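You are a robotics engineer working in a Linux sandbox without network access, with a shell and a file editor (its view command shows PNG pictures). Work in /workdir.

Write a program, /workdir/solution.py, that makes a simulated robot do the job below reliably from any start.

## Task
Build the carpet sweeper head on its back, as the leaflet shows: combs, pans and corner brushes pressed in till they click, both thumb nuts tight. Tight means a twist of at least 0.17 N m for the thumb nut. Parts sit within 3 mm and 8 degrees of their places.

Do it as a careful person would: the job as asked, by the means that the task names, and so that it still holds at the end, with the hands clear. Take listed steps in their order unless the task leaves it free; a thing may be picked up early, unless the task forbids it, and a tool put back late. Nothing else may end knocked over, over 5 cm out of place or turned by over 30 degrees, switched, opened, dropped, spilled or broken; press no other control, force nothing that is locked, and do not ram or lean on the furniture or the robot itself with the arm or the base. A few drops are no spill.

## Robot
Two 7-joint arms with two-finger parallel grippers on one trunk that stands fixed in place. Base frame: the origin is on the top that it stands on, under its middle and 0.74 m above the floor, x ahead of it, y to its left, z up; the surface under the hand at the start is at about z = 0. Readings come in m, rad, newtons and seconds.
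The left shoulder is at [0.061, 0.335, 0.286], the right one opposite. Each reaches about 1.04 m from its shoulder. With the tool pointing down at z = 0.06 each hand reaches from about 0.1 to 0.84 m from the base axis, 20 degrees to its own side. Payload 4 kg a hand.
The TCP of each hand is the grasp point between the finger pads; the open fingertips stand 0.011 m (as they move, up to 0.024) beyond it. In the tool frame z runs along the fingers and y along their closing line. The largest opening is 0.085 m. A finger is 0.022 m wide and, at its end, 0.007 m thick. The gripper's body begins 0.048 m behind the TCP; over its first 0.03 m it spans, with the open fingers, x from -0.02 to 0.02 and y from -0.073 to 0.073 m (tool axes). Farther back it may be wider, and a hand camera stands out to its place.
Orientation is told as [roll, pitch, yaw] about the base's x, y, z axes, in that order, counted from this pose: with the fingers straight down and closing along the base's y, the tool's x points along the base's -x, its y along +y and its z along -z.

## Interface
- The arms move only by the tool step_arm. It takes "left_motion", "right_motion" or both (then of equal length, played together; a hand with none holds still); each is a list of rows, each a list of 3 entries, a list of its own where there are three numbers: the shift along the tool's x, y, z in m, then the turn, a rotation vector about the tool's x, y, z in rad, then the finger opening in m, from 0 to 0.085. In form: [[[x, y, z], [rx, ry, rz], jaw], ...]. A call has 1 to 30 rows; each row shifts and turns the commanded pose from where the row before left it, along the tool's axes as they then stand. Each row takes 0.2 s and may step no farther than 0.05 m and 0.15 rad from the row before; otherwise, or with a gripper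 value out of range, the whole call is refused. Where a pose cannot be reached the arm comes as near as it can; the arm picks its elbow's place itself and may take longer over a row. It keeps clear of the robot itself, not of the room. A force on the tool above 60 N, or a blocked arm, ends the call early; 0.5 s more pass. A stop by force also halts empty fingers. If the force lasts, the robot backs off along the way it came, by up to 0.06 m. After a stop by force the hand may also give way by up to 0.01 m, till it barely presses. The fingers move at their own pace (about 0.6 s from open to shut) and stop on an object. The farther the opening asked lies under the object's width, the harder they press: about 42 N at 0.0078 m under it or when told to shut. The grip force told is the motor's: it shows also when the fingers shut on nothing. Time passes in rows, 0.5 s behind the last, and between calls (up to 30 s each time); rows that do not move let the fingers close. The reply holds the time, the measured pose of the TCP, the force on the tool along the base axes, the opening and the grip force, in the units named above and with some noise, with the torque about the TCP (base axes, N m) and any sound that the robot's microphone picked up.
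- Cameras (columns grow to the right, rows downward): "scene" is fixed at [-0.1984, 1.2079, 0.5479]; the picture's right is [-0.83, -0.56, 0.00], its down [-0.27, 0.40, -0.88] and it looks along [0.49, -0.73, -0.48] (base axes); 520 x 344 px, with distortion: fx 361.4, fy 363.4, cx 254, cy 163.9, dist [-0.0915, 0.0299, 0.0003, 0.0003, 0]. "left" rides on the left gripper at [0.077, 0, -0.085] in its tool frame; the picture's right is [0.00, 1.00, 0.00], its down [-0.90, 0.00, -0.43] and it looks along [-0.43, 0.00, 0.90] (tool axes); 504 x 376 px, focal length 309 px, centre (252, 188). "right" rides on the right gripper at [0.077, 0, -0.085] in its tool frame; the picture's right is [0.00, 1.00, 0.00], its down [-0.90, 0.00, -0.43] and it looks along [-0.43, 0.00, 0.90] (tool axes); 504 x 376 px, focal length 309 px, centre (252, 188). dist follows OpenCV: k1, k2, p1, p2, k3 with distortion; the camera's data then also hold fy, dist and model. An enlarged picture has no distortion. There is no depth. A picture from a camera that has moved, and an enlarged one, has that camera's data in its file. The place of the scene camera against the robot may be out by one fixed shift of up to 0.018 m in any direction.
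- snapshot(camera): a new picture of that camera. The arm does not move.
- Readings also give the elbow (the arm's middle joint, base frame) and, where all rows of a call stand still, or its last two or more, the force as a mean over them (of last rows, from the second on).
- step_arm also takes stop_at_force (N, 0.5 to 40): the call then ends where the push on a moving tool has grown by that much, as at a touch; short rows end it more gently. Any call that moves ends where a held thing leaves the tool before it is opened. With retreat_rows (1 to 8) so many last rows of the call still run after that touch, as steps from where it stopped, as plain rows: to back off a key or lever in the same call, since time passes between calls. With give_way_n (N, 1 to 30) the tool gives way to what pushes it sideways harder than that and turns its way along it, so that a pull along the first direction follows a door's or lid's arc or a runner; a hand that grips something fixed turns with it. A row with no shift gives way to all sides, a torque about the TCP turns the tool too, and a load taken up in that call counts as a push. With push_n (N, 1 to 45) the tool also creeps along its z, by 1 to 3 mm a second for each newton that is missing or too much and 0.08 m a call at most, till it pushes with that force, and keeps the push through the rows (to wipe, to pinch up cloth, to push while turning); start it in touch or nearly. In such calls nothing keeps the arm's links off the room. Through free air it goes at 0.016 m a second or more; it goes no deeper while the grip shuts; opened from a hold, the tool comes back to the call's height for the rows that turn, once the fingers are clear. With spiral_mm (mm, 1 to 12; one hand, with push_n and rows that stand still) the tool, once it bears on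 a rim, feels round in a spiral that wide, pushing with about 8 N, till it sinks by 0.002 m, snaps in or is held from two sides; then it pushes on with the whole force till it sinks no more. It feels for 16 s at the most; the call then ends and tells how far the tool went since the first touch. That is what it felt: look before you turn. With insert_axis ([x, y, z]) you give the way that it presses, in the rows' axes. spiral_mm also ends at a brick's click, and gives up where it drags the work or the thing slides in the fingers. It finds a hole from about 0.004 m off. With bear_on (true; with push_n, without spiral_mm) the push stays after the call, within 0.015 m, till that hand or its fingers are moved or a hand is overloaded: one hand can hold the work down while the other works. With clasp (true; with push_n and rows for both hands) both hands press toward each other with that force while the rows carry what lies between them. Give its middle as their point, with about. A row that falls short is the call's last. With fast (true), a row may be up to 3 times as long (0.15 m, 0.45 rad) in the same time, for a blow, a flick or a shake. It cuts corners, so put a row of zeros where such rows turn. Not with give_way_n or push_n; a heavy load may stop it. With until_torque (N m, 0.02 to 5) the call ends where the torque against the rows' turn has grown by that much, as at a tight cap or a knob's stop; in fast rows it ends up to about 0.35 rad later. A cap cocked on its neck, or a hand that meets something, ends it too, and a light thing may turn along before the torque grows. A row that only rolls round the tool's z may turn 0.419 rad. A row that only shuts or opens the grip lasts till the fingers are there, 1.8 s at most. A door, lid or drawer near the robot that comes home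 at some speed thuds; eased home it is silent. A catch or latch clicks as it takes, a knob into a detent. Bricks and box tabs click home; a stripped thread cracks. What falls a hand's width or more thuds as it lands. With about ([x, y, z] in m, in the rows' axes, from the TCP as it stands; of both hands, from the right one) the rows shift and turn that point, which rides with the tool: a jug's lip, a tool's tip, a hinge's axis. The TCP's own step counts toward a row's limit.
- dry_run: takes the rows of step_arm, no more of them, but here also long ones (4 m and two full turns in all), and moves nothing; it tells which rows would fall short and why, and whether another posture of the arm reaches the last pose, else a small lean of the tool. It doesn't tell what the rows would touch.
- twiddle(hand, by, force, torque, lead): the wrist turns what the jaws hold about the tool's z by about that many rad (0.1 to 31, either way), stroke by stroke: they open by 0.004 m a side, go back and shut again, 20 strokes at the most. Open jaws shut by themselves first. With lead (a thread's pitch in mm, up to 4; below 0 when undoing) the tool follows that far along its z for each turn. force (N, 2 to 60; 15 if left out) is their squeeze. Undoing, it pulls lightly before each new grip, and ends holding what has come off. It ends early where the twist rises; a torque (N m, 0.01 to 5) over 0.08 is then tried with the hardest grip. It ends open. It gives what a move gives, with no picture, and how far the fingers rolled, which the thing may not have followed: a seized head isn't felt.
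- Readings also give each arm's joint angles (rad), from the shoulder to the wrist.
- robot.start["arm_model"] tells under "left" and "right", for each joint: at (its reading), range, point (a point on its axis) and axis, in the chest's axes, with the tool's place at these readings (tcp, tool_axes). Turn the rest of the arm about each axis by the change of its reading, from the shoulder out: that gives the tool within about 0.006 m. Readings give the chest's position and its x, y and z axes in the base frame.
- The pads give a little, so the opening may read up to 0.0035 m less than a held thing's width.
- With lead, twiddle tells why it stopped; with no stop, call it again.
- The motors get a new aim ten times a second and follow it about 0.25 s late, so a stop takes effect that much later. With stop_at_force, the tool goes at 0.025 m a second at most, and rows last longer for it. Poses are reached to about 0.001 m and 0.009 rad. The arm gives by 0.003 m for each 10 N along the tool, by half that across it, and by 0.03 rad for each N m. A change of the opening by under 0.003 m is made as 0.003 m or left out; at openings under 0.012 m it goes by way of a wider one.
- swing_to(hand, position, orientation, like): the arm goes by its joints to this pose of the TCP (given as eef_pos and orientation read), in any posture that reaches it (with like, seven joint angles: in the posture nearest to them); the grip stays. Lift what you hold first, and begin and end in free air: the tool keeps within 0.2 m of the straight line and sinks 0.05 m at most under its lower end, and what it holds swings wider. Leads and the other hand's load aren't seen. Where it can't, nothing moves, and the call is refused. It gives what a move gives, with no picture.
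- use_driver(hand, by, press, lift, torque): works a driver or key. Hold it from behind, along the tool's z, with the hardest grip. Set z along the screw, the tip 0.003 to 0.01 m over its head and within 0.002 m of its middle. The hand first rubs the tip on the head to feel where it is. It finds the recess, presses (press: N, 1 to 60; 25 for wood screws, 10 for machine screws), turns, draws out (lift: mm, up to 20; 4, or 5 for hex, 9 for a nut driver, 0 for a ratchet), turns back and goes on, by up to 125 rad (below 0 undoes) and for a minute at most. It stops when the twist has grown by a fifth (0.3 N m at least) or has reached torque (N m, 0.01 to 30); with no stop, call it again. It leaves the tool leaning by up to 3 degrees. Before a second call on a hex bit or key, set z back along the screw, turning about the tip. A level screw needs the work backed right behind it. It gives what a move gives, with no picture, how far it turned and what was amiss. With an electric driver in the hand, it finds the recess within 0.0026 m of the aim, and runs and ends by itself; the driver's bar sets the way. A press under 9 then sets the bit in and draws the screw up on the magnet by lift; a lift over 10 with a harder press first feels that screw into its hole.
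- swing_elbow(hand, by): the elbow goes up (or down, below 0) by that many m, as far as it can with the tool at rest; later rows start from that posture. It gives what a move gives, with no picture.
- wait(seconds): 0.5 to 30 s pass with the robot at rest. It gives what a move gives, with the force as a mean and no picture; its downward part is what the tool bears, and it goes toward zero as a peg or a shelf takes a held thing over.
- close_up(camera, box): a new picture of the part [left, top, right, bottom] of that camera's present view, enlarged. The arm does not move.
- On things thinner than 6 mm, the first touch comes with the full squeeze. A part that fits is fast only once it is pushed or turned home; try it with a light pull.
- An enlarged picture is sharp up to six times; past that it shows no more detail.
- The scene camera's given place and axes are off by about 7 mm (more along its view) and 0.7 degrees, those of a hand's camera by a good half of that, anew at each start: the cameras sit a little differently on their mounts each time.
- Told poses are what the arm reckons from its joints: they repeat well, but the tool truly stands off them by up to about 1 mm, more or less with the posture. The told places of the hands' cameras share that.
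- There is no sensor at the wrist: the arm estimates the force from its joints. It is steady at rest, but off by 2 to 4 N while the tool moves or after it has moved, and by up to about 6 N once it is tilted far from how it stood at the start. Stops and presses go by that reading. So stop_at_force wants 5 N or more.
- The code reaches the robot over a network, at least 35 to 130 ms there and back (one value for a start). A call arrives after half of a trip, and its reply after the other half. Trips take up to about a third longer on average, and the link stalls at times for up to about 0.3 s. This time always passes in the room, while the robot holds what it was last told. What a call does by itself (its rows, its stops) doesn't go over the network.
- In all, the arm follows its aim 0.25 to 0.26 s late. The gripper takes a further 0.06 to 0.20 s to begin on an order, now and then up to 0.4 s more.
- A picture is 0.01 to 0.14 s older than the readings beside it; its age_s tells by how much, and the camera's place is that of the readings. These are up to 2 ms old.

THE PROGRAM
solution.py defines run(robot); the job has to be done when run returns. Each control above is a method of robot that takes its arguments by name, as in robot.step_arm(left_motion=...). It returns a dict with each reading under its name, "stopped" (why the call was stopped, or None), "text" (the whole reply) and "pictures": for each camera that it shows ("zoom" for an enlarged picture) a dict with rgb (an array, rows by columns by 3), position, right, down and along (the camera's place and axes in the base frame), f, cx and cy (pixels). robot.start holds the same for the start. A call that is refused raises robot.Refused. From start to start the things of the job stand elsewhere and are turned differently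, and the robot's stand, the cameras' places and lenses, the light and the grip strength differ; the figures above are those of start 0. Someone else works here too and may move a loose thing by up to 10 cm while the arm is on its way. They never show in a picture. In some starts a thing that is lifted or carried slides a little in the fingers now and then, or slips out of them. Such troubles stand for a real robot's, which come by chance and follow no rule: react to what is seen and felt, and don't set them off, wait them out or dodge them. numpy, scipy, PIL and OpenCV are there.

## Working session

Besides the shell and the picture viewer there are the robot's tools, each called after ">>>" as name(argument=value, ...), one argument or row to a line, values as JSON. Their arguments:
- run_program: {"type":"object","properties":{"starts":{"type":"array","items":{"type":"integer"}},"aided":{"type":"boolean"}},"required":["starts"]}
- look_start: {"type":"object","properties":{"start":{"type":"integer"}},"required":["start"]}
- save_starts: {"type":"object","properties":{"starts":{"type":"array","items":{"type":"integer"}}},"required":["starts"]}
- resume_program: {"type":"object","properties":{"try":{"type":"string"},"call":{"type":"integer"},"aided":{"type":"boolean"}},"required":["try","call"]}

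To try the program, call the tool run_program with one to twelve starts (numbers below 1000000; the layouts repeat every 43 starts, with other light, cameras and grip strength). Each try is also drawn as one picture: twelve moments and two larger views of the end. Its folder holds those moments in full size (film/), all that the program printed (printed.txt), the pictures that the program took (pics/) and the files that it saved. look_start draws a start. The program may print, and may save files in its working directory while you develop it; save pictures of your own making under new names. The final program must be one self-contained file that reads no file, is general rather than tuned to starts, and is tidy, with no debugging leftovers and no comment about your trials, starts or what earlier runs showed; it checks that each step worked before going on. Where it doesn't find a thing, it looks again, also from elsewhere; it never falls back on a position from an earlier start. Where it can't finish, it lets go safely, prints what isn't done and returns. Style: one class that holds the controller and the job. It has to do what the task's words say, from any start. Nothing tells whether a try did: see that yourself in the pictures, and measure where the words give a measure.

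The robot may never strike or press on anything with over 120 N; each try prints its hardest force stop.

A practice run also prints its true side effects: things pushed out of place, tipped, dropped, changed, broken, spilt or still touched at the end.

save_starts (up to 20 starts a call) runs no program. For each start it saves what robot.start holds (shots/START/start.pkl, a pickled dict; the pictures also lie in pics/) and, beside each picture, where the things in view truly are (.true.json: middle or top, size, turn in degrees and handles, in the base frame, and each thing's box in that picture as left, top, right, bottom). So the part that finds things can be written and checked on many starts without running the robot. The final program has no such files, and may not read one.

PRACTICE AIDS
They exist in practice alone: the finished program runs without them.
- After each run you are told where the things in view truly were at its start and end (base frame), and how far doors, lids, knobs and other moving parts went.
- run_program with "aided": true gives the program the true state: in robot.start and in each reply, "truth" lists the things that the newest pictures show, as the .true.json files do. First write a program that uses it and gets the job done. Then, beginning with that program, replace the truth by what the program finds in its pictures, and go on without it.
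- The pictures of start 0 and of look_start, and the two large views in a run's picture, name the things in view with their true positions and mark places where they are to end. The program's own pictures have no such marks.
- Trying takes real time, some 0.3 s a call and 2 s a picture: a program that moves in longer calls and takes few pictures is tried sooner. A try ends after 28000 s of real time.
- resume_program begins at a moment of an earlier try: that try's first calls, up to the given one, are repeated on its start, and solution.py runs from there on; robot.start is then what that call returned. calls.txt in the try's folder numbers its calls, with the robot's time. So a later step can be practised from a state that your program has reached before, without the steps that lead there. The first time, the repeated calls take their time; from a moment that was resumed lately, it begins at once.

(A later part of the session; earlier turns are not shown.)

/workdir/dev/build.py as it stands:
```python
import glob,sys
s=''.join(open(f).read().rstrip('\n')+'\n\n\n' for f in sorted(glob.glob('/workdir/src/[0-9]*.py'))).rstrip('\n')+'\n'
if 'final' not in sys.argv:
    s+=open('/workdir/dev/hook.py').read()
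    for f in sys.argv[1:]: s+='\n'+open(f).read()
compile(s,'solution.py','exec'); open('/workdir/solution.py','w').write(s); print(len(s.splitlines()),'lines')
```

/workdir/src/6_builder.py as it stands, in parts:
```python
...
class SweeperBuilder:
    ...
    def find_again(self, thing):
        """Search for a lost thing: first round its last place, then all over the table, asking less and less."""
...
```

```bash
                    self.add(new_thing(part, frame, base=thing))

    def take_stock(self, kind, count, near, within):
        found = sightings(kind, self.overview, TILTS[kind] if kind == "comb" else [0], self.placed(), near, within)
        if kind == "rack":
            found.sort(key=lambda rack: -rack.quality - min(
                likeness(*wheel, self.overview) for wheel in contents(kind, rack.frame)))
        things = [new_thing(kind, sighting.frame) for sighting in found[:count]]
        things += [new_thing(kind, near, lost=True) for _ in range(count - len(things))]
        return [self.add(thing) for thing in things]

    def find_again(self, thing):
        """Search for a lost thing: first round its last place, then all over the table, asking less and less."""
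        point, candidates = thing.frame[:3, 3], []
        hands = sorted(HANDS, key=lambda hand: abs(norm(point[:2] - SHOULDER[hand][:2]) - 0.42))
        vantages = [(hand, eye_over(hand, point, 0.43)) for hand in hands]
        vantages += [(hand, lookout(hand, bearing, radius)) for radius in (0.43, 0.66) for hand in hands for bearing in BEARINGS]
        for count, (hand, tool) in enumerate(vantages):
            if clearance(apply(tool, self.swept(hand)), self.placed()).min() < 0.02:
                continue
            view = self.look_from(hand, tool)
            for sighting in sightings(thing.kind, [view], TILTS.get(thing.kind, [0]), self.placed(), thing.frame, 1.0):
                sighting.quality -= 0.2 * (gap(sighting.frame, thing.frame) + sum(
                    gap(sighting.frame, frame) < 0.01 for frame in thing.mistaken))
                candidates.append(sighting)
            best = max(candidates, key=lambda sighting: sighting.quality, default=None)
            if best and best.quality > 0.5 - 0.02 * count:
                thing.lost = False
                return self.relocate(thing, min(best.frame @ HALF_TURNS, key=lambda at: norm(turn_of(inv(at) @ thing.frame)))
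                                     if thing.kind in BASES else best.frame)
        raise Trouble(f"the {thing.kind} was not found")

    def track(self, view, thing):
        """Measure anew a thing that rests on the table, or on a base that has just been measured."""
        blockers = self.blockers(view, thing)
        if thing.base:
            frame, quality = fit_edges(thing.kind, thing.frame, view, ON_BASE, blockers, thing.frame)
        else:
            frame, quality = measure(thing.kind, thing.frame, view, 1, blockers)
            wider, better = measure(thing.kind, thing.frame, view, 4, blockers)
            if better > quality + 0.05:
                frame, quality = wider, better
        if quality < (0.3 if thing.kind == "brush" else 0.5):
            self.lose(thing)
        self.relocate(thing, frame)

    def check_hold(self, hand, view):
        """See whether the held part has slid in the fingers, and note where it now lies."""
        part = self.held[hand]
        expected, about = view.tool @ part.tool_part, plumb(view.tool)
        frame, share = fit_edges(part.kind, expected, view, SLID, [view.hand], about)
        if share < 0.85 * part.share:
            askew, better = fit_edges(part.kind, expected, view, ASKEW, [view.hand], about)
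            if better > share + 0.1:
                frame, share = askew, better
        if share < 0.55 * part.share:
            part.regrip = True
            raise Trouble(f"the {part.kind} is not seen as it was gripped")
        before, after = (project(view, apply(at, SHAPES[part.kind].filling)) for at in (expected, frame))
        if np.median(norm(after - before, axis=1)) > 1.2:
            part.tool_part = inv(view.tool) @ frame

    # ------------------------------------------------------------ handling parts

    def plan(self, part, seat):
        """How to take a part: so that it can go straight to its seat, or else in the easiest way."""
        kind, others, place = part.kind, self.placed(part), self.housing.frame @ seat.place
        plans = [best_grip(kind, [part.frame, place], others, self.shunned, ways=SEATING[kind])]
        for hand in HANDS if plans[0].cost > 8 else ():
            plans.append(best_grip(kind, [part.frame], others, self.shunned, [hand]))
            plans[-1].cost += 8 + min(5, best_grip(kind, [place], others, self.shunned, [OTHER[hand]], SEATING[kind]).cost)
        return min(plans, key=lambda plan: plan.cost)

    def fetch(self, seats):
        """Pick up the part that is easiest to bring to one of these seats."""
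        parts = self.loose(seats[0].kind)
        plans = [[self.plan(part, seat) for seat in seats] for part in parts]
        costs = np.array([[min(plan.cost, 99) for plan in row] for row in plans])
        i, j = min(zip(*linear_sum_assignment(costs)), key=lambda pair: costs[pair])
        if plans[i][j].cost == np.inf:
            self.lose(parts[i], "is out of reach")
        hand, parts[i].goal = plans[i][j].hand, seats[j]
        self.take(parts[i], plans[i][j])
        self.go(hand, shift(z=0.03) @ self.tool(hand), pace=0.2)

    def take(self, part, plan):
        """Come in on a resting part, looking at it twice on the way, and grip it."""
        hand, grip = plan.hand, plan.grip
        part_tool = inv(part.frame) @ plan.frames[0] @ grip.tool

        def locate(view):
            for thing in filter(None, (part.base, part)):
                self.track(view, thing)
            return part.frame @ part_tool

        self.shunned.append(part.frame @ part_tool)
        tool = locate(self.look_from(hand, reachable(hand, part.frame @ part_tool @ shift(z=-0.115))))
        if (crowding(tool, grip.width, grip.slack, self.placed(part), leeway=0.001) == np.inf
                or not self.in_reach(hand, [tool @ shift(z=-0.04), tool])):
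            raise Trouble(f"the {part.kind} can't be gripped that way")
        self.stand_off(hand, grip, tool)
        self.grip(hand, part, grip, locate(self.look(hand)))
        self.shunned.pop()

    def stand_off(self, hand, grip, tool):
        self.jaw[hand] = max(NARROWEST, grip.width + 2 * grip.slack)
        self.go(hand, tool @ shift(z=-0.04), pace=0.6, rest=2)

    def grip(self, hand, part, grip, tool):
        """Move in from the stand-off, shut the fingers on the part and measure how it lies between them."""
        self.settle(hand, tool @ shift(z=-0.04), 0.0008)
        if self.feel(hand, tool):
            raise Trouble(f"the fingers met something at the {part.kind}")
        self.settle(hand, tool)
        self.set_jaw(hand, 0)
        if abs(self.opening(hand) - grip.width) > min(0.004, 0.6 * grip.width):
            raise Trouble(f"the fingers did not shut on the {part.kind}")
        view = self.look(hand)
        miss = inv(view.tool) @ tool
        expected = view.tool @ pose(miss[:3, 3] * (1, 0, 1), turn_of(miss) * (0, 1, 0)) @ inv(tool) @ part.frame
        frame, share = fit_edges(part.kind, expected, view, GRIPPED, self.blockers(view, part), plumb(view.tool))
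        if share < 0.45:
            raise Trouble(f"the {part.kind} is not seen between the fingers")
        self.things, self.held[hand] = [thing for thing in self.things if thing is not part], part
        part.tool_part, part.width, part.slack = inv(view.tool) @ frame, grip.width, grip.slack
        part.share, part.regrip, part.base, part.mistaken = share, False, None, []

    def present_grip(self, hand):
        part = self.held[hand]
        return Record(tool=inv(part.tool_part), width=part.width, slack=part.slack)

    def give_up_hold(self, hand, frame):
        part, self.held[hand] = self.held[hand], None
        self.relocate(self.add(part), frame)

    def let_go(self, hand, frame):
        """Open the fingers a little and draw them back from the part, which rests at that pose."""
        part = self.held[hand]
        self.give_up_hold(hand, frame)
        self.set_jaw(hand, max(NARROWEST, part.width + 2 * part.slack))
        self.back_off(hand)

    def deliver(self, hand):
        """Take the held part to its seat or, if this grip can't, a stage nearer."""
        part, grip, things = self.held[hand], self.present_grip(hand), self.placed()
        place = self.housing.frame @ part.goal.place
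        self.park(OTHER[hand])
        if not part.regrip:
            if part.kind == "nut":
                frame, sweep = screwing_arc(hand, place, grip, things)
            else:
                frame, sweep = best_hold(hand, part.kind, place, grip, things, self.shunned)[1], 0
            if frame is not None:
                return self.insert(hand, frame, sweep)
        spot = None if part.kind == "wheel" else find_relay(hand, part.kind, grip, place, things, self.overview)
        return self.hand_over(hand, place) if spot is None else self.set_down(hand, spot)

    def set_down(self, hand, frame):
        goal = frame @ inv(self.held[hand].tool_part)
        self.travel(hand, self.aloft(hand, goal))
        if not self.feel(hand, shift(z=0.01) @ goal):
            self.settle(hand, shift(z=0.01) @ goal, 0.001)
            self.touch_down(hand, 0.014)
        self.let_go(hand, frame)

    def hand_over(self, giver, place):
        """Pass the held part to the other hand in the air, for a grip that can seat it or stand it upright."""
        taker, part, given = OTHER[giver], self.held[giver], self.present_grip(giver)
        ranked = sorted(GRIPS[part.kind], key=lambda grip: grip.cost + min(
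            best_hold(taker, part.kind, place, grip, self.placed())[0], 23 + 3 * grip.tool[2, 2]))
        for grip in ranked[:12]:
            meeting = find_meeting(giver, given, part.kind, grip, self.placed(), self.shunned)
            if meeting:
                break
        else:
            raise Trouble(f"the {part.kind} can't be passed to the other hand")
        self.shunned.append(meeting.taker)
        self.travel(giver, meeting.giver)
        self.travel(taker, meeting.taker @ shift(z=-0.11))
        view = self.look(taker)
        part.frame = self.tool(giver) @ part.tool_part
        part.frame, share = fit_edges(part.kind, part.frame, view, PASSED, self.blockers(view, part), self.tool(giver))
        if share < 0.45:
            raise Trouble(f"the {taker} hand does not see the {part.kind}")
        tool = part.frame @ given.tool @ inv(meeting.giver) @ meeting.taker
        self.stand_off(taker, grip, tool)
        self.grip(taker, part, grip, tool)
        self.held[giver] = None
        self.shunned.pop()
        self.set_jaw(giver, max(NARROWEST, given.width + 2 * given.slack))
        self.back_off(giver)
        self.back_off(giver, 0.06, pace=1)

    def make_room(self, seats):
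        """Drag the housing a little if that brings these seats within better reach. Tells whether it did."""
        housing = self.housing
        plan = find_room(housing, self.home, seats, self.placed(housing), self.shunned)
        if plan is None:
            return False
        self.take(housing, plan)
        try:
            self.go(plan.hand, plan.shift @ self.tool(plan.hand), pace=0.05, rest=2, stop_at_force=25)
        finally:
            if self.held[plan.hand]:
                self.let_go(plan.hand, upright(self.tool(plan.hand) @ housing.tool_part))
        self.track(self.look_from(plan.hand, eye_over(plan.hand, housing.frame[:3, 3], 0.4)), housing)
        return True

    # ------------------------------------------------------------ seating parts

    def take_aim(self, hand):
        """Measure the held part and the housing in one picture."""
        view = self.look(hand)
        self.check_hold(hand, view)
        self.track(view, self.housing)

    def insert(self, hand, frame, sweep):
        """Put the held part into its seat, where it is to have that pose. If it catches, try a little to each side."""
        part, place = self.held[hand], inv(self.housing.frame) @ frame
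        entry = ENTRIES[part.kind][0]

        def goal(height=0.0):
            return self.housing.frame @ shift(z=height) @ place @ inv(part.tool_part)

        self.shunned.append(goal())
        self.travel(hand, self.aloft(hand, goal(entry + 0.002)))
        self.take_aim(hand)
        if not self.in_reach(hand, [goal(entry), goal()]):
            raise Trouble(f"the {hand} hand does not reach the seat of the {part.kind}")
        self.sounds = ""
        for probe in PROBES:
            self.go(hand, goal(entry), pace=0.3, rest=1)
            self.settle(hand, goal(entry), 0.001)
            self.take_aim(hand)
            if self.lower(hand, pose(plumb(goal())[:3, :2] @ probe) @ goal(), sweep):
                break
        else:
            part.regrip = True
            raise Trouble(f"the {part.kind} does not go into its seat")
        self.shunned.pop()
        if part.kind == "nut":
            self.tighten(hand)
        part.base, part.seat = self.housing, part.goal
        self.let_go(hand, self.housing.frame @ part.seat.place)
        if part.kind in LAID_IN:
            self.confirm(hand, part)

    def lower(self, hand, seated, sweep):
        """Lower the held part towards the tool pose at which it is seated. Tells whether it went in."""
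        kind = self.held[hand].kind

        def height():
            return self.tool(hand)[2, 3] - seated[2, 3]

        for k, stage in enumerate(ENTRIES[kind]):
            if k and self.feel(hand, shift(z=stage) @ seated):
                return False
            self.settle(hand, shift(z=stage) @ seated)
        unloaded = self.touch_down(hand, height() + 0.005)
        if kind in LAID_IN:
            return abs(height()) < 0.0035
        if kind == "nut":
            return 0 < height() < 0.0105 and self.start_thread(hand, sweep, seated[2, 3] + 0.0072)
        return (height() < 0.0065 and self.press(hand, unloaded)) or self.clicked()

    def clicked(self):
        return "snap" in self.sounds or "click" in self.sounds

    def press(self, hand, unloaded):
        """Press harder and harder until the part clicks home. Tells whether it did."""
        for push in PUSHES:
            clicked = self.clicked()
            self.bear(hand, push, unloaded)
            if clicked:
                break
        self.bear(hand, 2, unloaded)
        return self.clicked()

    def start_thread(self, hand, sweep, highest):
        """Turn the nut under a light push without letting go. If it stays too high, turn it back and say so."""
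        tool_part = self.held[hand].tool_part
        sweep = min(sweep, self.state[f"{hand}_joint angles"][6] + WRIST_ROOM)
        arc = [self.tool(hand) @ tool_part @ spin(z=-angle) @ inv(tool_part) for angle in np.arange(0, max(sweep, 0.3), 0.14)]
        self.go(hand, *arc[1:], rest=2, push_n=4)
        if self.tool(hand)[2, 3] < highest:
            return True
        self.go(hand, *arc[::-1], rest=1)
        return False

    def tighten(self, hand):
        """Run the nut down until it bears the torque."""
        nut = self.held[hand]
        self.jaw[hand] = nut.width + 2 * nut.slack
        for _ in range(5):
            self.call("twiddle", hand=hand, by=31, force=15, torque=TIGHT, lead=PITCH_MM)
            if "torque asked" in self.state["text"]:
                return
            if "nothing" in self.state["text"]:
                break
        self.let_go(hand, self.housing.frame @ nut.goal.place)
        self.lose(nut, "did not come tight")

    def confirm(self, hand, part):
        """Look whether a part that was only laid in lies in its seat."""
        self.jaw[hand] = OPEN
        self.back_off(hand, 0.06, pace=1)
        view = self.look(hand)
        self.track(view, self.housing)
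        self.track(view, part)
        miss = inv(self.housing.frame @ part.seat.place) @ part.frame
        if norm(miss[:3, 3]) > 0.003 or norm(turn_of(miss)) > 0.12:
            part.seat = None
            raise Trouble(f"the {part.kind} does not lie in its seat")

    # ------------------------------------------------------------ the job

    def fill_a_seat(self, step):
        """Work on until one more seat of this step is filled."""
        seats = self.vacant(step)
        for _ in range(12):
            if len(self.vacant(step)) < max(len(seats), 1) or not seats:
                return
            needed = [self.housing] + [part.base or part for part in self.loose(seats[0].kind)]
            lost = [thing for thing in needed if thing.lost]
            holding = [hand for hand in HANDS if self.held[hand]]
            if lost:
                self.find_again(lost[0])
            elif holding:
                self.deliver(holding[0])
            elif not self.make_room(seats):
                self.fetch(seats)
        raise Trouble(f"the {seats[0].kind} gets no nearer to its seat")

    def clear_hand(self, hand):
        """Put down what a hand may still hold, and take the hand away."""
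        if self.held[hand]:
            self.feel(hand, shift(z=-self.tool(hand)[2, 3]) @ self.tool(hand))
            self.let_go(hand, self.tool(hand) @ self.held[hand].tool_part)
        self.park(hand)

    def persist(self, tries, action, *arguments):
        """Do something, and after each trouble withdraw and begin again. Tells whether it got done."""
        for count in range(tries):
            try:
                if count:
                    self.withdraw()
                if count % 5 == 4:
                    self.unfold()
                action(*arguments)
                return True
            except Trouble as trouble:
                print(f"Trouble: {trouble}.")
        return False

    def run(self):
        going = self.persist(3, self.survey)
        for step in LEAFLET:
            while going and self.vacant(step):
                going = self.persist(14, self.fill_a_seat, step)
        for hand in HANDS:
            self.persist(5, self.clear_hand, hand)
        undone = [f"{len(self.vacant(step))} x {step[0].kind}" for step in LEAFLET if self.vacant(step)]
        print(f"Not done: {', '.join(undone)}." if undone else "The sweeper head is built.")


def run(robot):
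    SweeperBuilder(robot).run()
EOF
cat > /tmp/e.py <<'EOF'
import sys; sys.path.insert(0,'/workdir/dev'); from ed import sub
sub(1,'''DOWN = spin(x=PI)''','''def upright(frame):
    """The pose at that place and heading that stands flat on the table."""
    return pose((*frame[:2, 3], 0), (0, 0, np.arctan2(frame[1, 0], frame[0, 0])))


def plumb(tool):
    """The tool's frame, turned about the closing line so that its z points as nearly down as it can."""
    return tool @ spin(y=np.arctan2(-tool[2, 0], -tool[2, 2]))


DOWN = spin(x=PI)''')
sub(4,'''    return best_place(views, "inked", drawings, margins, trials, (0.02, 0.02, 0.08))''','''    return best_place(views, "inked", drawings, margins, trials, (0.02, 0.02, 0.08))[0]''',
'''def resting(kind, tilt=0.0):''','''def new_thing(kind, frame, base=None, lost=False):
    """A thing on the table or on a base. It has a seat once it is built in, and remembers where it was not found."""
    return Record(kind=kind, frame=frame, base=base, lost=lost, seat=None, mistaken=[])


def resting(kind, tilt=0.0):''')
sub(5,'''    """0 up to the easy value, 1 at the limit and infinite beyond it."""
    share = np.maximum((value - easy) / (limit - easy), 0)
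    return np.where(share > 1, np.inf, share ** 2)
''','''    """A cost that is 0 up to the easy value, climbs steeply near the limit and is infinite beyond it."""
    share = np.maximum((value - easy) / (limit - easy), 0)
    return np.where(share > 1, np.inf, share ** 2 + 2 * share ** 16)
''','''# ---------------------------------------------------------------- clearance
''','''def lookout(hand, bearing, radius=0.43):
    """A high tool pose for a picture of the table at that bearing from the shoulder, counted outwards."""
    return eye_over(hand, SHOULDER[hand] + radius * np.array([np.cos(bearing), SIDE[hand] * np.sin(bearing), 0]), 0.53)


# ---------------------------------------------------------------- clearance
''','CARRY_HEIGHT = 0.082\n','CARRY_HEIGHT = 0.082\nBEARINGS = (1.25, 0.42, -0.42, -1.25)\n',
'def crowding(tool, width, slack, things):','def crowding(tool, width, slack, things, leeway=0.0):',
'(hand.links, 0.02, 0.004), (hand.body, 0.045, 0.008)):','(hand.links, 0.02, 0.003), (hand.body, 0.045, 0.002)):',
'excess(clearance(apply(at, points), things).min(), easy, limit) / 3','excess(clearance(apply(at, points), things).min() + leeway, easy, limit) / 3',
'LEANS = (0.15, 0.3, 0.45, 0.6)','LEANS = (0.15, 0.3, 0.45, 0.6, 0.8)',
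'''grips("housing", [(x, s * 96.4, 38) for x in (0, -50, 50) for s in BOTH], [ACROSS], 3.2, [8], LEANS, 4)''','''grips("housing", [(x, s * 96.4, 42) for x in (0, -50, 50) for s in BOTH], [ACROSS], 3.2, [10, 4], LEANS, 4)''',
'''[ACROSS], 27.8, [4.2], LEANS, 3)''','''[ACROSS], 27.8, [3.5], LEANS, 3)''',
('def best_hold(','def find_relay('),'''def repeats(tools, shunned):
    """For each tool pose, how many of those at which something went wrong it is like."""
    return sum((np.abs(tools - failed)[:, :3] < (0.2, 0.2, 0.2, 0.02)).all((1, 2)) for failed in shunned)


def best_hold(hand, kind, frame, grip, things, shunned=()):
    """The cheapest clear way to hold a part at that place: its cost and the part's equivalent pose."""
    frames, costs = holds(hand, kind, frame, grip)
    costs += 1.5 * repeats(frames @ grip.tool, shunned)
    best = np.inf, None
    for k in np.argsort(costs):
        if costs[k] >= best[0]:
            break
        cost = costs[k] + crowding(frames[k] @ grip.tool, grip.width, grip.slack, things)
        best = (cost, frames[k]) if cost < best[0] else best
    return best


def best_grip(kind, places, things, shunned=(), hands=HANDS, ways=None):
    """The cheapest hand and grip that suit a part at all of these places; without any, the cost is infinite."""
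    options = [(grip.cost + sum(holds(hand, kind, place, grip)[1].min() for place in places), hand, grip)
               for hand in hands for grip in ways or GRIPS[kind]]
    best = Record(cost=np.inf)
    for least, hand, grip in sorted(options, key=lambda option: option[0]):
        if least >= best.cost:
            break
        found = [best_hold(hand, kind, place, grip, things, shunned) for place in places]
        cost = grip.cost + sum(cost for cost, _ in found)
        if cost < best.cost:
            best = Record(cost=cost, hand=hand, grip=grip, frames=[frame for _, frame in found])
    return best


def screwing_arc(hand, place, grip, things):
    """The pose in which to set a nut on its stud, and how far the hand can turn it from there with a stroke to spare."""
    frames, costs = holds(hand, "nut", place, grip)
    costs += [crowding(frame @ grip.tool, grip.width, grip.slack, things) for frame in frames]
    cost, first, steps = min((costs[first - np.arange(steps + 5)].max() - 0.3 * steps, first, steps)
                             for first in range(len(frames)) for steps in range(1, 15))
    return (frames[first], steps * PI / 12) if cost < np.inf and abs(grip.tool[2, 2]) > 0.995 else (None, 0)


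def find_room(housing, home, seats, things, shunned):
    """If a seat is hardly in reach, a grip on the housing and the small shift that mends it best; else None."""
    def cost_after(move):
        around = [Record(kind=thing.kind, frame=move @ thing.frame) if thing is housing or thing.base is housing else thing
                  for thing in things + [housing]]
        return max(best_grip(seat.kind, [move @ housing.frame @ seat.place], around, ways=SEATING[seat.kind]).cost
                   for seat in seats)

    present = cost_after(np.eye(4))
    if present < 6:
        return None
    outline, others = apply(housing.frame, SKINS["housing"][::20]), [thing for thing in things if thing.base is not housing]
    room = min(0.004, clearance(outline, others, table=False).min() - 0.001)
    moves = [pose(home[:3, 3] - housing.frame[:3, 3]) @ shift(way * np.cos(angle), way * np.sin(angle))
             for way in (0.013, 0.026, 0.038) for angle in PI / 6 * np.arange(12)]
    options = [(cost_after(move) + 60 * gap(move @ housing.frame, home), move) for move in moves
               if clearance(apply(move, outline), others, table=False).min() > room]
    for cost, move in sorted(options, key=lambda option: option[0]):
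        if cost > present - 2 or cost == np.inf:
            break
        plan = best_grip("housing", [housing.frame, move @ housing.frame], things, shunned)
        if plan.cost < np.inf:
            plan.shift = move
            return plan
    return None


def find_meeting(giver, given, kind, grip, things, shunned):
    """Tool poses in the air at which both hands hold a part, the giver by its present grip; or None."""
    taker, best = OTHER[giver], None
    frames = np.tile(np.eye(4), (12000, 1, 1))
    frames[:, :3, :3] = Rotation.random(len(frames), 0).as_matrix()
    frames[:, :3, 3] = np.random.default_rng(0).uniform((0.24, -0.08, 0.17), (0.42, 0.08, 0.24), (len(frames), 3))
    giving = frames @ given.tool
    mine, theirs = (np.vstack([hand.fingers, hand.links, hand.body])
                    for hand in (gripper(round(way.width / MM) + 10) for way in (given, grip)))
    mine = cKDTree(apply(given.tool, mine))
    for symmetry in SYMMETRIES[kind]:
        if mine.query(apply(symmetry @ grip.tool, theirs))[0].min() < (0.012 if kind == "wheel" else 0.02):
            continue
        taking = frames @ symmetry @ grip.tool
        apart = SIDE[giver] * ((giving - taking) @ (0, 0, -WRIST, 1))[:, 1]
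        costs = (strain(giver, giving) + strain(taker, taking) + excess(apart, 0.42, 0.25) + 3 * repeats(taking, shunned)
                 + strain(giver, giving @ shift(z=-0.1)) + strain(taker, taking @ shift(z=-0.11)))
        for k in np.argsort(costs)[:5]:
            cost = costs[k] + crowding(giving[k], given.width, 0.04, things) + crowding(taking[k], grip.width, 0.04, things)
            if cost < (best.cost if best else np.inf):
                best = Record(cost=cost, giver=giving[k], taker=taking[k])
    return best


''',
'''    trials, room = trials[room > 0.012], room[room > 0.012]
''','''    trials, room = trials[room > 0.012], room[room > 0.012]
    if not len(trials):
        return None
''',
'if best_grip(kind, [seat], things, [taker], SEATING[kind])]','if best_grip(kind, [seat], things, (), [taker], SEATING[kind]).cost < np.inf]',
'''        if cost + costs[k] < np.inf and best_grip(kind, [frame, seat], things, takers, SEATING[kind]):''','''        if cost + costs[k] < np.inf and best_grip(kind, [frame, seat], things, (), takers, SEATING[kind]).cost < np.inf:''',
('PRESSED = ','DETOURS ='),'''BASES = ("housing", "rack", "cradle")
LAID_IN = ("wheel", "roller", "guard")
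ENTRIES = {"comb": (0.044, 0.009), "pan": (0.044, 0.009), "wheel": (0.030, 0.010), "roller": (0.026, 0.010),
           "guard": (0.022,), "nut": (0.012,), "brush": (0.014,)}
PROBES = np.array([(0, 0), (0, 0), (1.7, 0), (-1.7, 0), (0, 1.4), (0, -1.4)]) * MM
PUSHES = (10, 16, 22, 28, 34, 40, 44, 47)
TIGHT, PITCH_MM, WRIST_ROOM = 0.26, 1.0, 1.9
OPEN, NARROWEST = 0.085, 0.013
GIVE = np.array([0.00015, 0.00015, 0.0004])
ON_BASE = (0.0015, 0.001, 0.001, 0.002, 0.01, 0.01)
GRIPPED = (0.002, 0.0003, 0.0002, 0.003, 0.004, 0.004)
SLID = (0.0002, 0.0002, 0.003, 0.002, 0.02, 0.002)
ASKEW = (0.004, 0.0003, 0.005, 0.004, 0.15, 0.004)
PASSED = (0.003, 0.002, 0.003, 0.01, 0.04, 0.01)
''')
sub('/workdir/dev/hook.py',"'install', 'deliver',","'ask', 'persist', 'fill_a_seat', 'fetch', 'deliver', 'look', 'look_from', 'fit_edges', 'measure',",
"things=[(t.kind, t.frame.copy()) for t in b.things], held={h: x and dict(vars(x)) for h, x in b.held.items()})",
"things=[(t.kind, t.frame.copy()) for t in b.things], held={h: x and dict(kind=x.kind, tool_part=x.tool_part, width=x.width) for h, x in b.held.items()},\n                  state=_state(b))",
"_mv = make_view\n","""def _state(b):
    S = [s for step in LEAFLET for s in step]; T = b.things + [x for x in b.held.values() if x]; ix = lambda L, x: None if x is None else [i for i, y in enumerate(L) if y is x][0]
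    if b.housing is None or not any(t is b.housing for t in T): return None
    return dict(T=[dict(vars(t), base=ix(T, t.base), seat=ix(S, t.seat), goal=ix(S, getattr(t, 'goal', None))) for t in T], n=len(b.things), held={h: ix(T, x) for h, x in b.held.items()},
                jaw=dict(b.jaw), mount=dict(b.mount), home=b.home, housing=ix(T, b.housing))
_lower = SweeperBuilder.lower
def _lw(b, hand, seated, sweep):
    r = _lower(b, hand, seated, sweep); print('   lower', b.held[hand].kind, r, np.round((b.tool(hand) - seated)[:3, 3] * 1e3, 1)); return r
SweeperBuilder.lower = _lw
_mv = make_view
""",
"mask is None else ' mask'","mask is None or kind == 'brush' else ' mask'",
"if mask is None and kind != '?'","if (mask is None or kind == 'brush') and kind != '?'",
"[-8:])[-700:]","[-6:])[-420:]")
EOF
python3 /tmp/e.py; cat > dev/restore.py <<'EOF'
def _dev(b):
    S=[s for step in LEAFLET for s in step]; T=[Record(**t) for t in _S['T']]; g=lambda L,i: None if i is None else L[i]
    for t in T: t.base,t.seat,t.goal=g(T,t.base),g(S,t.seat),g(S,t.goal)
    b.things=T[:_S['n']]; b.held={h:g(T,i) for h,i in _S['held'].items()}; b.jaw=_S['jaw']; b.mount=_S['mount']; b.home=_S['home']; b.housing=T[_S['housing']]
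    for png,a,f,cx,cy in _S['overview']:
        b.overview.append(_mv(dict(rgb=cv2.imdecode(np.frombuffer(png,'u1'),1),f=f,cx=cx,cy=cy),*a))
    b.call('wait',seconds=0.5)
    if '_exp' in globals(): _exp(b)
    else: b.survey=lambda:None; b.run()
EOF
cat > dev/resume.py <<'EOF'
"""resume.py RUN VIEW [script.py] : build solution.py that restores the builder's state of that view and runs _exp(b) (or goes on with the job)."""
import sys,pickle,base64,subprocess,glob,cv2
sys.path.insert(0,'/workdir/dev'); from lib import rundir
d=rundir(sys.argv[1]); i=int(sys.argv[2]); L=lambda k:pickle.load(open(f'{d}/v{k:03}.pkl','rb'))[0]
m=L(i); st=m['state']; st['overview']=[]
for k in range(1,9):
    o=L(k); st['overview'].append((cv2.imencode('.jpg',cv2.imread(f'{d}/v{k:03}.png')[:,:,::-1],[1,90])[1].tobytes(),(o['args'][0],st['mount']['left' if k<5 else 'right'],o['args'][2]),o['f'],o['cx'],o['cy']))
open('/tmp/_res.py','w').write(f"import base64\n_S=_pk.loads(base64.b64decode({base64.b64encode(pickle.dumps(st))!r}))\n"+open('/workdir/dev/restore.py').read()+(open(sys.argv[3]).read() if len(sys.argv)>3 else ''))
subprocess.run(['python3','/workdir/dev/build.py','/tmp/_res.py']); print('try',d,'call',m['call'])
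EOF
cat > dev/t_plan.py <<'EOF'
exec(open('/workdir/dev/layouts.py').read())
print({k:len(v) for k,v in GRIPS.items()})
for s in map(int,sys.argv[1:]):
    T=[new_thing(t.kind,t.frame) for t in layout(s)]; H=[t for t in T if t.kind=='housing']
    if not H: print(s,'no housing'); continue
    H=H[0]; home=H.frame; out=[]; t0=time.time()
    T.append(new_thing('leaflet',shift(*home[:2,3])@shift(x=.31)))
    for step in LEAFLET:
        k=step[0].kind; parts=[t for t in T if t.kind==k]; o=k+':'
        r=find_room(H,home,step,[t for t in T if t is not H],[])
        if r:
            o+=f'[shift {r.shift[:2,3]*1e3} {r.hand[0]} w{r.grip.width*1e3:.0f} c{r.cost:.1f}]'
            for t in T:
                if t is H or t.base is H: t.frame=r.shift@t.frame
        for seat in step:
            p=parts.pop() if parts else None
            T=[t for t in T if t is not p]; F=H.frame@seat.place
            b=p and best_grip(k,[p.frame,F],T,ways=SEATING[k])
            if b and b.cost<np.inf: o+=b.hand[0]+(f'{b.cost:.0f}' if b.cost>3 else '')
            else:
                a=p and best_grip(k,[p.frame],T); b=best_grip(k,[F],T,ways=SEATING[k])
                n=lambda b: b.hand[0]+(f'{b.cost:.0f}' if b.cost>3 else '') if b.cost<np.inf else 'XXX'
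                if p is None and b.cost<3: o+='-'
                else: o+='('+('?' if p is None else n(a))+('~' if p and p.frame[2,2]<.5 else '>')+n(b)+')'
            if k=='nut' and b.cost<np.inf: o+=f"/{screwing_arc(b.hand,F,b.grip,T)[1]:.1f} "
            T.append(new_thing(k,F,H))
        out.append(o)
    print(s,home[:2,3],' '.join(out),f'{time.time()-t0:.0f}s',flush=True)
EOF
python3 dev/build.py; export OMP_NUM_THREADS=1; python3 dev/t_plan.py 7 8 13 21 > /tmp/p1.txt 2>&1 & python3 dev/t_plan.py 30 32 38 20 0 1 > /tmp/p2.txt 2>&1; wait; cat /tmp/p1.txt /tmp/p2.txt
```

```text
1600 lines
{'comb': 185, 'pan': 29, 'wheel': 3, 'roller': 29, 'guard': 33, 'nut': 11, 'housing': 176, 'brush': 11}
7 [0.27 0.27] comb:r(l~r) pan:ll wheel:lrll roller:ll guard:ll nut:[shift [26.  0.] r w3 c1.6](l>r)/2.9 l/3.1  brush:r--- 16s
8 [0.28 0.27] comb:(r~r)l pan:ll wheel:llrr roller:ll guard:lr nut:[shift [26.  0.] r w3 c1.6](r>l)/2.9 r/2.6  brush:r--- 16s
13 [0.23 0.56] comb:(XXX~l)l pan:l4l wheel:llll roller:l- guard:ll nut:[shift [32.91 19.  ] l w3 c1.6]l/3.1 l/2.9  brush:lr-- 12s
21 [0.27 0.27] comb:(r~r)(r~r) pan:ll wheel:llrr roller:ll guard:lr nut:[shift [26.  0.] r w3 c1.6]l/3.1 r/3.1  brush:l--- 16s
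{'comb': 185, 'pan': 29, 'wheel': 3, 'roller': 29, 'guard': 33, 'nut': 11, 'housing': 176, 'brush': 11}
30 [0.27 0.26] comb:rl pan:ll wheel:llrr roller:ll guard:lr nut:[shift [13.  0.] r w3 c1.6]l/2.6 r/2.9  brush:l--- 16s
32 [0.24 0.55] comb:l(l~l) pan:l3l wheel:llll roller:ll guard:ll nut:[shift [22.52 13.  ] l w3 c1.6]l/2.6 l/3.1  brush:l--- 14s
38 [0.2  0.55] comb:(XXX>l)(XXX>l) pan:ll wheel:llll roller:ll guard:ll nut:(r>XXX)(r>l)/2.9  brush:l--- 12s
20 [0.31 0.12] comb:rl pan:ll wheel:llll roller:ll guard:rl nut:l/2.9 l/2.9  brush:r--- 4s
0 [0.21 0.58] comb:(XXX>l)(XXX~l) pan:(XXX>l)l wheel:llll roller:ll guard:ll nut:l/3.1 -/3.1  brush:ll-- 6s
1 [0.27 0.16] comb:(r~r)l pan:ll wheel:llrr roller:ll guard:lr nut:r/3.1 r/2.9  brush:l--- 5s
```

>>> run_program(
  starts=[1,2,5,35,7,38],
  aided=true,
)

```text
start 1: the program ran to its end; ended at 1594 s after 982 calls; force stops 0; side effects: none; picture: runs/015_start1/film.png
truly, at the start (base frame, m): sweeper housing middle [0.268, 0.157, 0.03], turned 90.0 degrees; brush roller middle [0.157, 0.439, 0.028], turned -86.0 degrees; wheel guard middle [0.56, -0.195, 0.004], turned 1.0 degrees; brush roller middle [0.229, 0.443, 0.028], turned -86.0 degrees; wheel guard middle [0.332, -0.173, 0.004], turned 6.0 degrees; sweeper wheel middle [0.249, -0.031, 0.03], turned -93.0 degrees; sweeper wheel middle [0.246, -0.083, 0.03], turned -93.0 degrees; sweeper wheel middle [0.244, -0.135, 0.03], turned -93.0 degrees; sweeper wheel middle [0.24, -0.187, 0.03], turned -93.0 degrees; brush comb middle [0.439, 0.291, 0.019], turned -76.0 degrees; dust pan middle [0.34, 0.427, 0.02], turned -99.0 degrees; thumb nut middle [0.473, -0.397, 0.005], turned -67.0 degrees; brush comb middle [0.439, 0.037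, 0.005], turned -113.0 degrees; dust pan middle [0.522, 0.492, 0.02], turned -157.0 degrees; thumb nut middle [0.462, -0.276, 0.005], turned -84.0 degrees; corner brush middle [0.327, -0.051, 0.01], turned 74.0 degrees
truly, at the end (base frame, m): sweeper housing middle [0.266, 0.159, 0.03], turned 90.0 degrees; brush roller middle [0.157, 0.439, 0.028], turned -86.0 degrees; wheel guard middle [0.56, -0.195, 0.004], turned 1.0 degrees; brush roller middle [0.229, 0.443, 0.028], turned -86.0 degrees; wheel guard middle [0.332, -0.173, 0.004], turned 6.0 degrees; sweeper wheel middle [0.249, -0.031, 0.03], turned -93.0 degrees; sweeper wheel middle [0.246, -0.083, 0.03], turned -93.0 degrees; sweeper wheel middle [0.244, -0.135, 0.03], turned -93.0 degrees; sweeper wheel middle [0.24, -0.187, 0.03], turned -93.0 degrees; brush comb middle [0.313, 0.158, 0.023], turned -90.0 degrees; dust pan middle [0.281, -0.338, 0.018], turned -158.0 degrees; thumb nut middle [0.473, -0.397, 0.005], turned -67.0 degrees; brush comb middle [0.219, 0.159, 0.023], turned 90.0 degrees; dust pan middle [0.342, 0.158, 0.024], turned 90.0 degrees; thumb nut middle [0.462, -0.276, 0.005], turned -84.0 degrees; corner brush middle [0.327, -0.051, 0.01], turned 74.0 degrees
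# Trouble: swing_to was refused: it found no way there; nothing moved.
# Trouble: the housing was not found.
# Trouble: the housing was not found.
# Trouble: the housing was not found.
# Trouble: the housing was not found.
# Not done: 1 x pan, 4 x wheel, 2 x roller, 2 x guard, 2 x nut, 4 x brush.
 real 1517

start 2: the program ran to its end; ended at 957 s after 533 calls; force stops 0; side effects: none; picture: runs/015_start2/film.png
truly, at the start (base frame, m): sweeper housing middle [0.276, 0.24, 0.03], turned 97.0 degrees; brush roller middle [0.218, 0.529, 0.028], turned -84.0 degrees; wheel guard middle [0.413, 0.008, 0.004], turned -97.0 degrees; brush roller middle [0.29, 0.537, 0.028], turned -84.0 degrees; wheel guard middle [0.403, -0.059, 0.004], turned -82.0 degrees; sweeper wheel middle [0.225, 0.002, 0.03], turned -93.0 degrees; sweeper wheel middle [0.223, -0.05, 0.03], turned -93.0 degrees; sweeper wheel middle [0.22, -0.102, 0.03], turned -93.0 degrees; sweeper wheel middle [0.217, -0.154, 0.03], turned -93.0 degrees; brush comb middle [0.437, 0.349, 0.019], turned -89.0 degrees; dust pan middle [0.374, 0.606, 0.02], turned -97.0 degrees; thumb nut middle [0.652, -0.14, 0.005], turned 32.0 degrees; brush comb middle [0.458, 0.154, 0.019], turned -83.0 degrees; dust pan middle [0.459, 0.592, 0.02], turned -98.0 degrees; thumb nut middle [0.6, -0.005, 0.005], turned -13.0 degrees; corner brush middle [0.419, -0.219, 0.01], turned -132.0 degrees
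truly, at the end (base frame, m): sweeper housing middle [0.267, 0.238, 0.03], turned 96.0 degrees; brush roller middle [0.289, 0.241, 0.04], turned 96.0 degrees; wheel guard middle [0.257, 0.338, 0.048], turned -84.0 degrees; brush roller middle [0.245, 0.236, 0.04], turned 96.0 degrees; wheel guard middle [0.276, 0.139, 0.048], turned -85.0 degrees; sweeper wheel middle [0.205, 0.333, 0.04], turned -84.0 degrees; sweeper wheel middle [0.309, 0.343, 0.04], turned -84.0 degrees; sweeper wheel middle [0.225, 0.134, 0.04], turned -84.0 degrees; sweeper wheel middle [0.329, 0.143, 0.04], turned -84.0 degrees; brush comb middle [0.314, 0.243, 0.023], turned 96.0 degrees; dust pan middle [0.192, 0.231, 0.024], turned -85.0 degrees; thumb nut middle [0.257, 0.338, 0.057], turned 149.0 degrees; brush comb middle [0.221, 0.234, 0.023], turned -84.0 degrees; dust pan middle [0.343, 0.246, 0.024], turned -84.0 degrees; thumb nut middle [0.542, 0.006, 0.005], turned -13.0 degrees; corner brush middle [0.419, -0.219, 0.01], turned -132.0 degrees
# Trouble: swing_to was refused: it found no way there; nothing moved.
# Trouble: the nut can't be passed to the other hand.
# Trouble: the nut can't be passed to the other hand.
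# Trouble: the nut can't be passed to the other hand.
# Trouble: the nut can't be passed to the other hand.
# Not done: 1 x nut, 4 x brush.
 real 1062

start 5: the program ran to its end; ended at 1375 s after 654 calls; force stops 0; side effects: none; picture: runs/015_start5/film.png
truly, at the start (base frame, m): sweeper housing middle [0.284, 0.184, 0.03], turned -89.0 degrees; brush roller middle [0.137, 0.486, 0.028], turned -72.0 degrees; wheel guard middle [0.09, 0.163, 0.004], turned -139.0 degrees; brush roller middle [0.206, 0.508, 0.028], turned -72.0 degrees; wheel guard middle [0.388, -0.06, 0.004], turned 97.0 degrees; sweeper wheel middle [0.222, -0.004, 0.03], turned -96.0 degrees; sweeper wheel middle [0.217, -0.056, 0.03], turned -96.0 degrees; sweeper wheel middle [0.211, -0.108, 0.03], turned -96.0 degrees; sweeper wheel middle [0.205, -0.159, 0.03], turned -96.0 degrees; brush comb middle [0.418, 0.314, 0.019], turned -92.0 degrees; dust pan middle [0.328, 0.461, 0.02], turned -80.0 degrees; brush comb middle [0.412, 0.073, 0.019], turned -90.0 degrees; dust pan middle [0.486, 0.534, 0.02], turned 158.0 degrees; thumb nut middle [0.526, -0.116, 0.005], turned 34.0 degrees; corner brush middle [0.188, -0.233, 0.01], turned -122.0 degrees; corner brush middle [0.249, -0.215, 0.01], turned -155.0 degrees
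truly, at the end (base frame, m): sweeper housing middle [0.284, 0.189, 0.03], turned -94.0 degrees; brush roller middle [0.307, 0.188, 0.04], turned 86.0 degrees; wheel guard middle [0.291, 0.289, 0.048], turned 86.0 degrees; brush roller middle [0.262, 0.191, 0.04], turned 86.0 degrees; wheel guard middle [0.277, 0.09, 0.048], turned 86.0 degrees; sweeper wheel middle [0.225, 0.093, 0.04], turned -94.0 degrees; sweeper wheel middle [0.24, 0.292, 0.04], turned -94.0 degrees; sweeper wheel middle [0.344, 0.285, 0.04], turned -94.0 degrees; sweeper wheel middle [0.329, 0.086, 0.04], turned -94.0 degrees; dust pan middle [0.209, 0.195, 0.024], turned -94.0 degrees; thumb nut middle [0.277, 0.09, 0.057], turned -49.0 degrees; brush comb middle [0.237, 0.193, 0.023], turned -94.0 degrees; dust pan middle [0.36, 0.184, 0.024], turned 86.0 degrees; thumb nut middle [0.292, 0.289, 0.057], turned 110.0 degrees; corner brush middle [0.374, 0.318, 0.054], turned -3.0 degrees; corner brush middle [0.354, 0.049, 0.054], turned -128.0 degrees
# Trouble: the brush is not seen between the fingers.
# The sweeper head is built.
 real 1579

start 35: the program ran to its end; ended at 1862 s after 1133 calls; force stops 0; side effects: none; picture: runs/015_start35/film.png
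truly, at the start (base frame, m): sweeper housing middle [0.308, 0.207, 0.03], turned -87.0 degrees; brush roller middle [0.218, 0.519, 0.028], turned -72.0 degrees; wheel guard middle [0.396, -0.052, 0.004], turned -86.0 degrees; brush roller middle [0.287, 0.541, 0.028], turned -72.0 degrees; wheel guard middle [0.15, -0.197, 0.004], turned -13.0 degrees; sweeper wheel middle [0.239, -0.035, 0.03], turned -82.0 degrees; sweeper wheel middle [0.247, -0.086, 0.03], turned -82.0 degrees; sweeper wheel middle [0.254, -0.138, 0.03], turned -82.0 degrees; sweeper wheel middle [0.26, -0.19, 0.03], turned -82.0 degrees; brush comb middle [0.474, 0.336, 0.019], turned -87.0 degrees; dust pan middle [0.389, 0.471, 0.02], turned -87.0 degrees; thumb nut middle [0.445, -0.151, 0.005], turned 61.0 degrees; brush comb middle [0.472, 0.116, 0.019], turned -77.0 degrees; dust pan middle [0.556, 0.49, 0.02], turned 5.0 degrees; thumb nut middle [0.391, -0.132, 0.005], turned -131.0 degrees; corner brush middle [0.559, -0.275, 0.01], turned -45.0 degrees
truly, at the end (base frame, m): sweeper housing middle [0.304, 0.21, 0.03], turned -87.0 degrees; brush roller middle [0.216, 0.519, 0.028], turned -73.0 degrees; wheel guard middle [0.396, -0.052, 0.004], turned -86.0 degrees; brush roller middle [0.282, 0.208, 0.04], turned 93.0 degrees; wheel guard middle [0.15, -0.197, 0.004], turned -13.0 degrees; sweeper wheel middle [0.35, 0.313, 0.04], turned 93.0 degrees; sweeper wheel middle [0.247, 0.307, 0.04], turned -87.0 degrees; sweeper wheel middle [0.257, 0.107, 0.04], turned -87.0 degrees; sweeper wheel middle [0.361, 0.113, 0.04], turned -87.0 degrees; brush comb middle [0.351, 0.212, 0.023], turned -87.0 degrees; dust pan middle [0.379, 0.214, 0.024], turned -87.0 degrees; thumb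 nut middle [0.445, -0.151, 0.005], turned 61.0 degrees; brush comb middle [0.257, 0.207, 0.023], turned -87.0 degrees; dust pan middle [0.228, 0.205, 0.024], turned -87.0 degrees; thumb nut middle [0.391, -0.132, 0.005], turned -131.0 degrees; corner brush middle [0.559, -0.275, 0.01], turned -45.0 degrees
# Trouble: the roller is not in its place.
# Trouble: the roller is out of reach.
# Trouble: the roller is not in its place.
# Trouble: the roller is out of reach.
# Trouble: the roller is out of reach.
# Not done: 1 x roller, 2 x guard, 2 x nut, 4 x brush.
 real 1514

start 7: the program ran to its end; ended at 1616 s after 820 calls; force stops 0; side effects: none; picture: runs/015_start7/film.png
truly, at the start (base frame, m): sweeper housing middle [0.265, 0.274, 0.03], turned 87.0 degrees; brush roller middle [0.146, 0.557, 0.028], turned -75.0 degrees; wheel guard middle [0.449, -0.004, 0.004], turned -99.0 degrees; brush roller middle [0.216, 0.575, 0.028], turned -75.0 degrees; wheel guard middle [0.325, -0.076, 0.004], turned -177.0 degrees; sweeper wheel middle [0.229, 0.038, 0.03], turned -86.0 degrees; sweeper wheel middle [0.233, -0.013, 0.03], turned -86.0 degrees; sweeper wheel middle [0.236, -0.065, 0.03], turned -86.0 degrees; sweeper wheel middle [0.239, -0.117, 0.03], turned -86.0 degrees; brush comb middle [0.44, 0.426, 0.005], turned 73.0 degrees; dust pan middle [0.343, 0.639, 0.02], turned 92.0 degrees; thumb nut middle [0.55, -0.127, 0.005], turned -35.0 degrees; brush comb middle [0.407, 0.172, 0.019], turned -86.0 degrees; dust pan middle [0.554, 0.631, 0.02], turned -96.0 degrees; thumb nut middle [0.062, -0.087, 0.005], turned 169.0 degrees; corner brush middle [0.082, 0.084, 0.01], turned -154.0 degrees
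truly, at the end (base frame, m): sweeper housing middle [0.282, 0.283, 0.03], turned 72.0 degrees; brush roller middle [0.304, 0.276, 0.04], turned 72.0 degrees; wheel guard middle [0.252, 0.188, 0.048], turned -108.0 degrees; brush roller middle [0.261, 0.29, 0.04], turned 72.0 degrees; wheel guard middle [0.314, 0.378, 0.048], turned 72.0 degrees; sweeper wheel middle [0.203, 0.205, 0.04], turned -108.0 degrees; sweeper wheel middle [0.302, 0.173, 0.04], turned -107.0 degrees; sweeper wheel middle [0.264, 0.394, 0.04], turned -108.0 degrees; sweeper wheel middle [0.362, 0.363, 0.04], turned -108.0 degrees; brush comb middle [0.238, 0.298, 0.023], turned 72.0 degrees; dust pan middle [0.21, 0.306, 0.024], turned 72.0 degrees; thumb nut middle [0.313, 0.379, 0.057], turned 35.0 degrees; brush comb middle [0.327, 0.269, 0.023], turned -108.0 degrees; dust pan middle [0.355, 0.26, 0.024], turned -108.0 degrees; thumb nut middle [0.252, 0.188, 0.057], turned -118.0 degrees; corner brush middle [0.317, 0.13, 0.054], turned -54.0 degrees
# Trouble: the brush is out of reach.
# Trouble: the brush is out of reach.
# Trouble: the brush is out of reach.
# Trouble: the brush is out of reach.
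# Trouble: the brush is out of reach.
# Not done: 1 x brush.
 real 1760

start 38: the program ran to its end; ended at 1658 s after 963 calls; force stops 0; side effects: none; picture: runs/015_start38/film.png
truly, at the start (base frame, m): sweeper housing middle [0.196, 0.55, 0.03], turned 25.0 degrees; brush roller middle [0.137, 0.833, 0.028], turned -89.0 degrees; wheel guard middle [0.339, 0.293, 0.004], turned -7.0 degrees; brush roller middle [0.209, 0.834, 0.028], turned -89.0 degrees; wheel guard middle [0.555, 0.269, 0.004], turned -89.0 degrees; sweeper wheel middle [0.216, 0.311, 0.03], turned -81.0 degrees; sweeper wheel middle [0.224, 0.26, 0.03], turned -81.0 degrees; sweeper wheel middle [0.233, 0.209, 0.03], turned -81.0 degrees; sweeper wheel middle [0.24, 0.157, 0.03], turned -81.0 degrees; brush comb middle [0.443, 0.643, 0.019], turned -105.0 degrees; dust pan middle [0.372, 0.9, 0.02], turned -65.0 degrees; thumb nut middle [0.146, 0.273, 0.005], turned -58.0 degrees; brush comb middle [0.423, 0.396, 0.019], turned -96.0 degrees; dust pan middle [0.494, 0.86, 0.02], turned -95.0 degrees; thumb nut middle [0.251, 0.03, 0.005], turned -8.0 degrees; corner brush middle [0.463, 0.102, 0.01], turned -10.0 degrees
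truly, at the end (base frame, m): sweeper housing middle [0.194, 0.548, 0.03], turned 25.0 degrees; brush roller middle [0.137, 0.833, 0.028], turned -89.0 degrees; wheel guard middle [0.339, 0.293, 0.004], turned -7.0 degrees; brush roller middle [0.209, 0.834, 0.028], turned -89.0 degrees; wheel guard middle [0.555, 0.268, 0.004], turned -89.0 degrees; sweeper wheel middle [0.216, 0.311, 0.03], turned -81.0 degrees; sweeper wheel middle [0.224, 0.26, 0.03], turned -81.0 degrees; sweeper wheel middle [0.233, 0.209, 0.03], turned -81.0 degrees; sweeper wheel middle [0.24, 0.157, 0.03], turned -81.0 degrees; brush comb middle [0.174, 0.591, 0.023], turned -155.0 degrees; dust pan middle [0.161, 0.617, 0.024], turned 25.0 degrees; thumb nut middle [0.146, 0.273, 0.005], turned -58.0 degrees; brush comb middle [0.214, 0.506, 0.023], turned -155.0 degrees; dust pan middle [0.485, 0.325, 0.023], turned 111.0 degrees; thumb nut middle [0.251, 0.03, 0.005], turned -8.0 degrees; corner brush middle [0.463, 0.102, 0.01], turned -10.0 degrees
# Trouble: the housing was not found.
# Trouble: the housing was not found.
# Trouble: the housing was not found.
# Trouble: the housing was not found.
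# Trouble: the housing was not found.
# Not done: 1 x pan, 4 x wheel, 2 x roller, 2 x guard, 2 x nut, 4 x brush.
 real 1295
```

```bash
cd /workdir
for s in 1 2 5 35 7 38; do echo "== $s"; awk '/^c[0-9]/{c=$1} /view [0-9]/{v=$3} /^# Trouble/{print c, "v" v, $0}' runs/015_start$s/log.txt | cut -c1-90 | sed 's/# Trouble: //' | head -14; done
```

```text
== 1
c85 v16 the comb is not seen between the fingers.
c194 v33 the housing is not in its place.
c210 v36 the housing is not in its place.
c246 v44 the housing is not in its place.
c325 v62 the housing is not in its place.
c329 v62 swing_to was refused: it found no way there; nothing moved.
c408 v80 the housing was not found.
c488 v98 the housing was not found.
c568 v116 the housing was not found.
c648 v134 the housing was not found.
c652 v134 swing_to was refused: it found no way there; nothing moved.
c732 v152 the housing was not found.
c812 v170 the housing was not found.
c892 v188 the housing was not found.
== 2
c504 v87 the nut can't be passed to the other hand.
c505 v87 the nut can't be passed to the other hand.
c506 v87 the nut can't be passed to the other hand.
c507 v87 the nut can't be passed to the other hand.
c511 v87 swing_to was refused: it found no way there; nothing moved.
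c512 v87 the nut can't be passed to the other hand.
c513 v87 the nut can't be passed to the other hand.
c514 v87 the nut can't be passed to the other hand.
c515 v87 the nut can't be passed to the other hand.
c519 v87 swing_to was refused: it found no way there; nothing moved.
c520 v87 the nut can't be passed to the other hand.
c521 v87 the nut can't be passed to the other hand.
c522 v87 the nut can't be passed to the other hand.
c523 v87 the nut can't be passed to the other hand.
== 5
c582 v103 the brush is not seen between the fingers.
== 35
c153 v28 the housing is not in its place.
c172 v32 the housing is not in its place.
c270 v51 the wheel is not seen between the fingers.
c447 v78 the roller slipped out of the left hand.
c497 v90 the roller is not in its place.
c552 v104 the roller is not in its place.
c583 v111 the roller is out of reach.
c641 v124 the roller is not in its place.
c687 v135 the roller is not in its place.
c726 v145 the roller is not in its place.
c775 v157 the roller is not in its place.
c824 v169 the roller is not in its place.
c911 v188 the roller is not in its place.
c973 v202 the roller is out of reach.
== 7
c73 v16 the comb is not seen between the fingers.
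c88 v19 the comb is not seen between the fingers.
c456 v81 the guard slipped out of the left hand.
c538 v98 the nut is not in its place.
c694 v122 the brush is out of reach.
c748 v131 the brush is out of reach.
c763 v134 the brush is out of reach.
c766 v135 the brush is out of reach.
c770 v136 the brush is out of reach.
c778 v137 the brush is out of reach.
c782 v138 the brush is out of reach.
c786 v139 the brush is out of reach.
c790 v140 the brush is out of reach.
c794 v141 the brush is out of reach.
== 38
c147 v28 the housing is not in its place.
c166 v32 the housing is not in its place.
c203 v41 the housing is not in its place.
c278 v60 the housing is not in its place.
c352 v78 the housing was not found.
c377 v82 the pan slipped out of the left hand.
c448 v100 the housing was not found.
c521 v118 the housing was not found.
c594 v136 the housing was not found.
c668 v154 the housing was not found.
c741 v172 the housing was not found.
c814 v190 the housing was not found.
c887 v208 the housing was not found.
c960 v226 the housing was not found.
```

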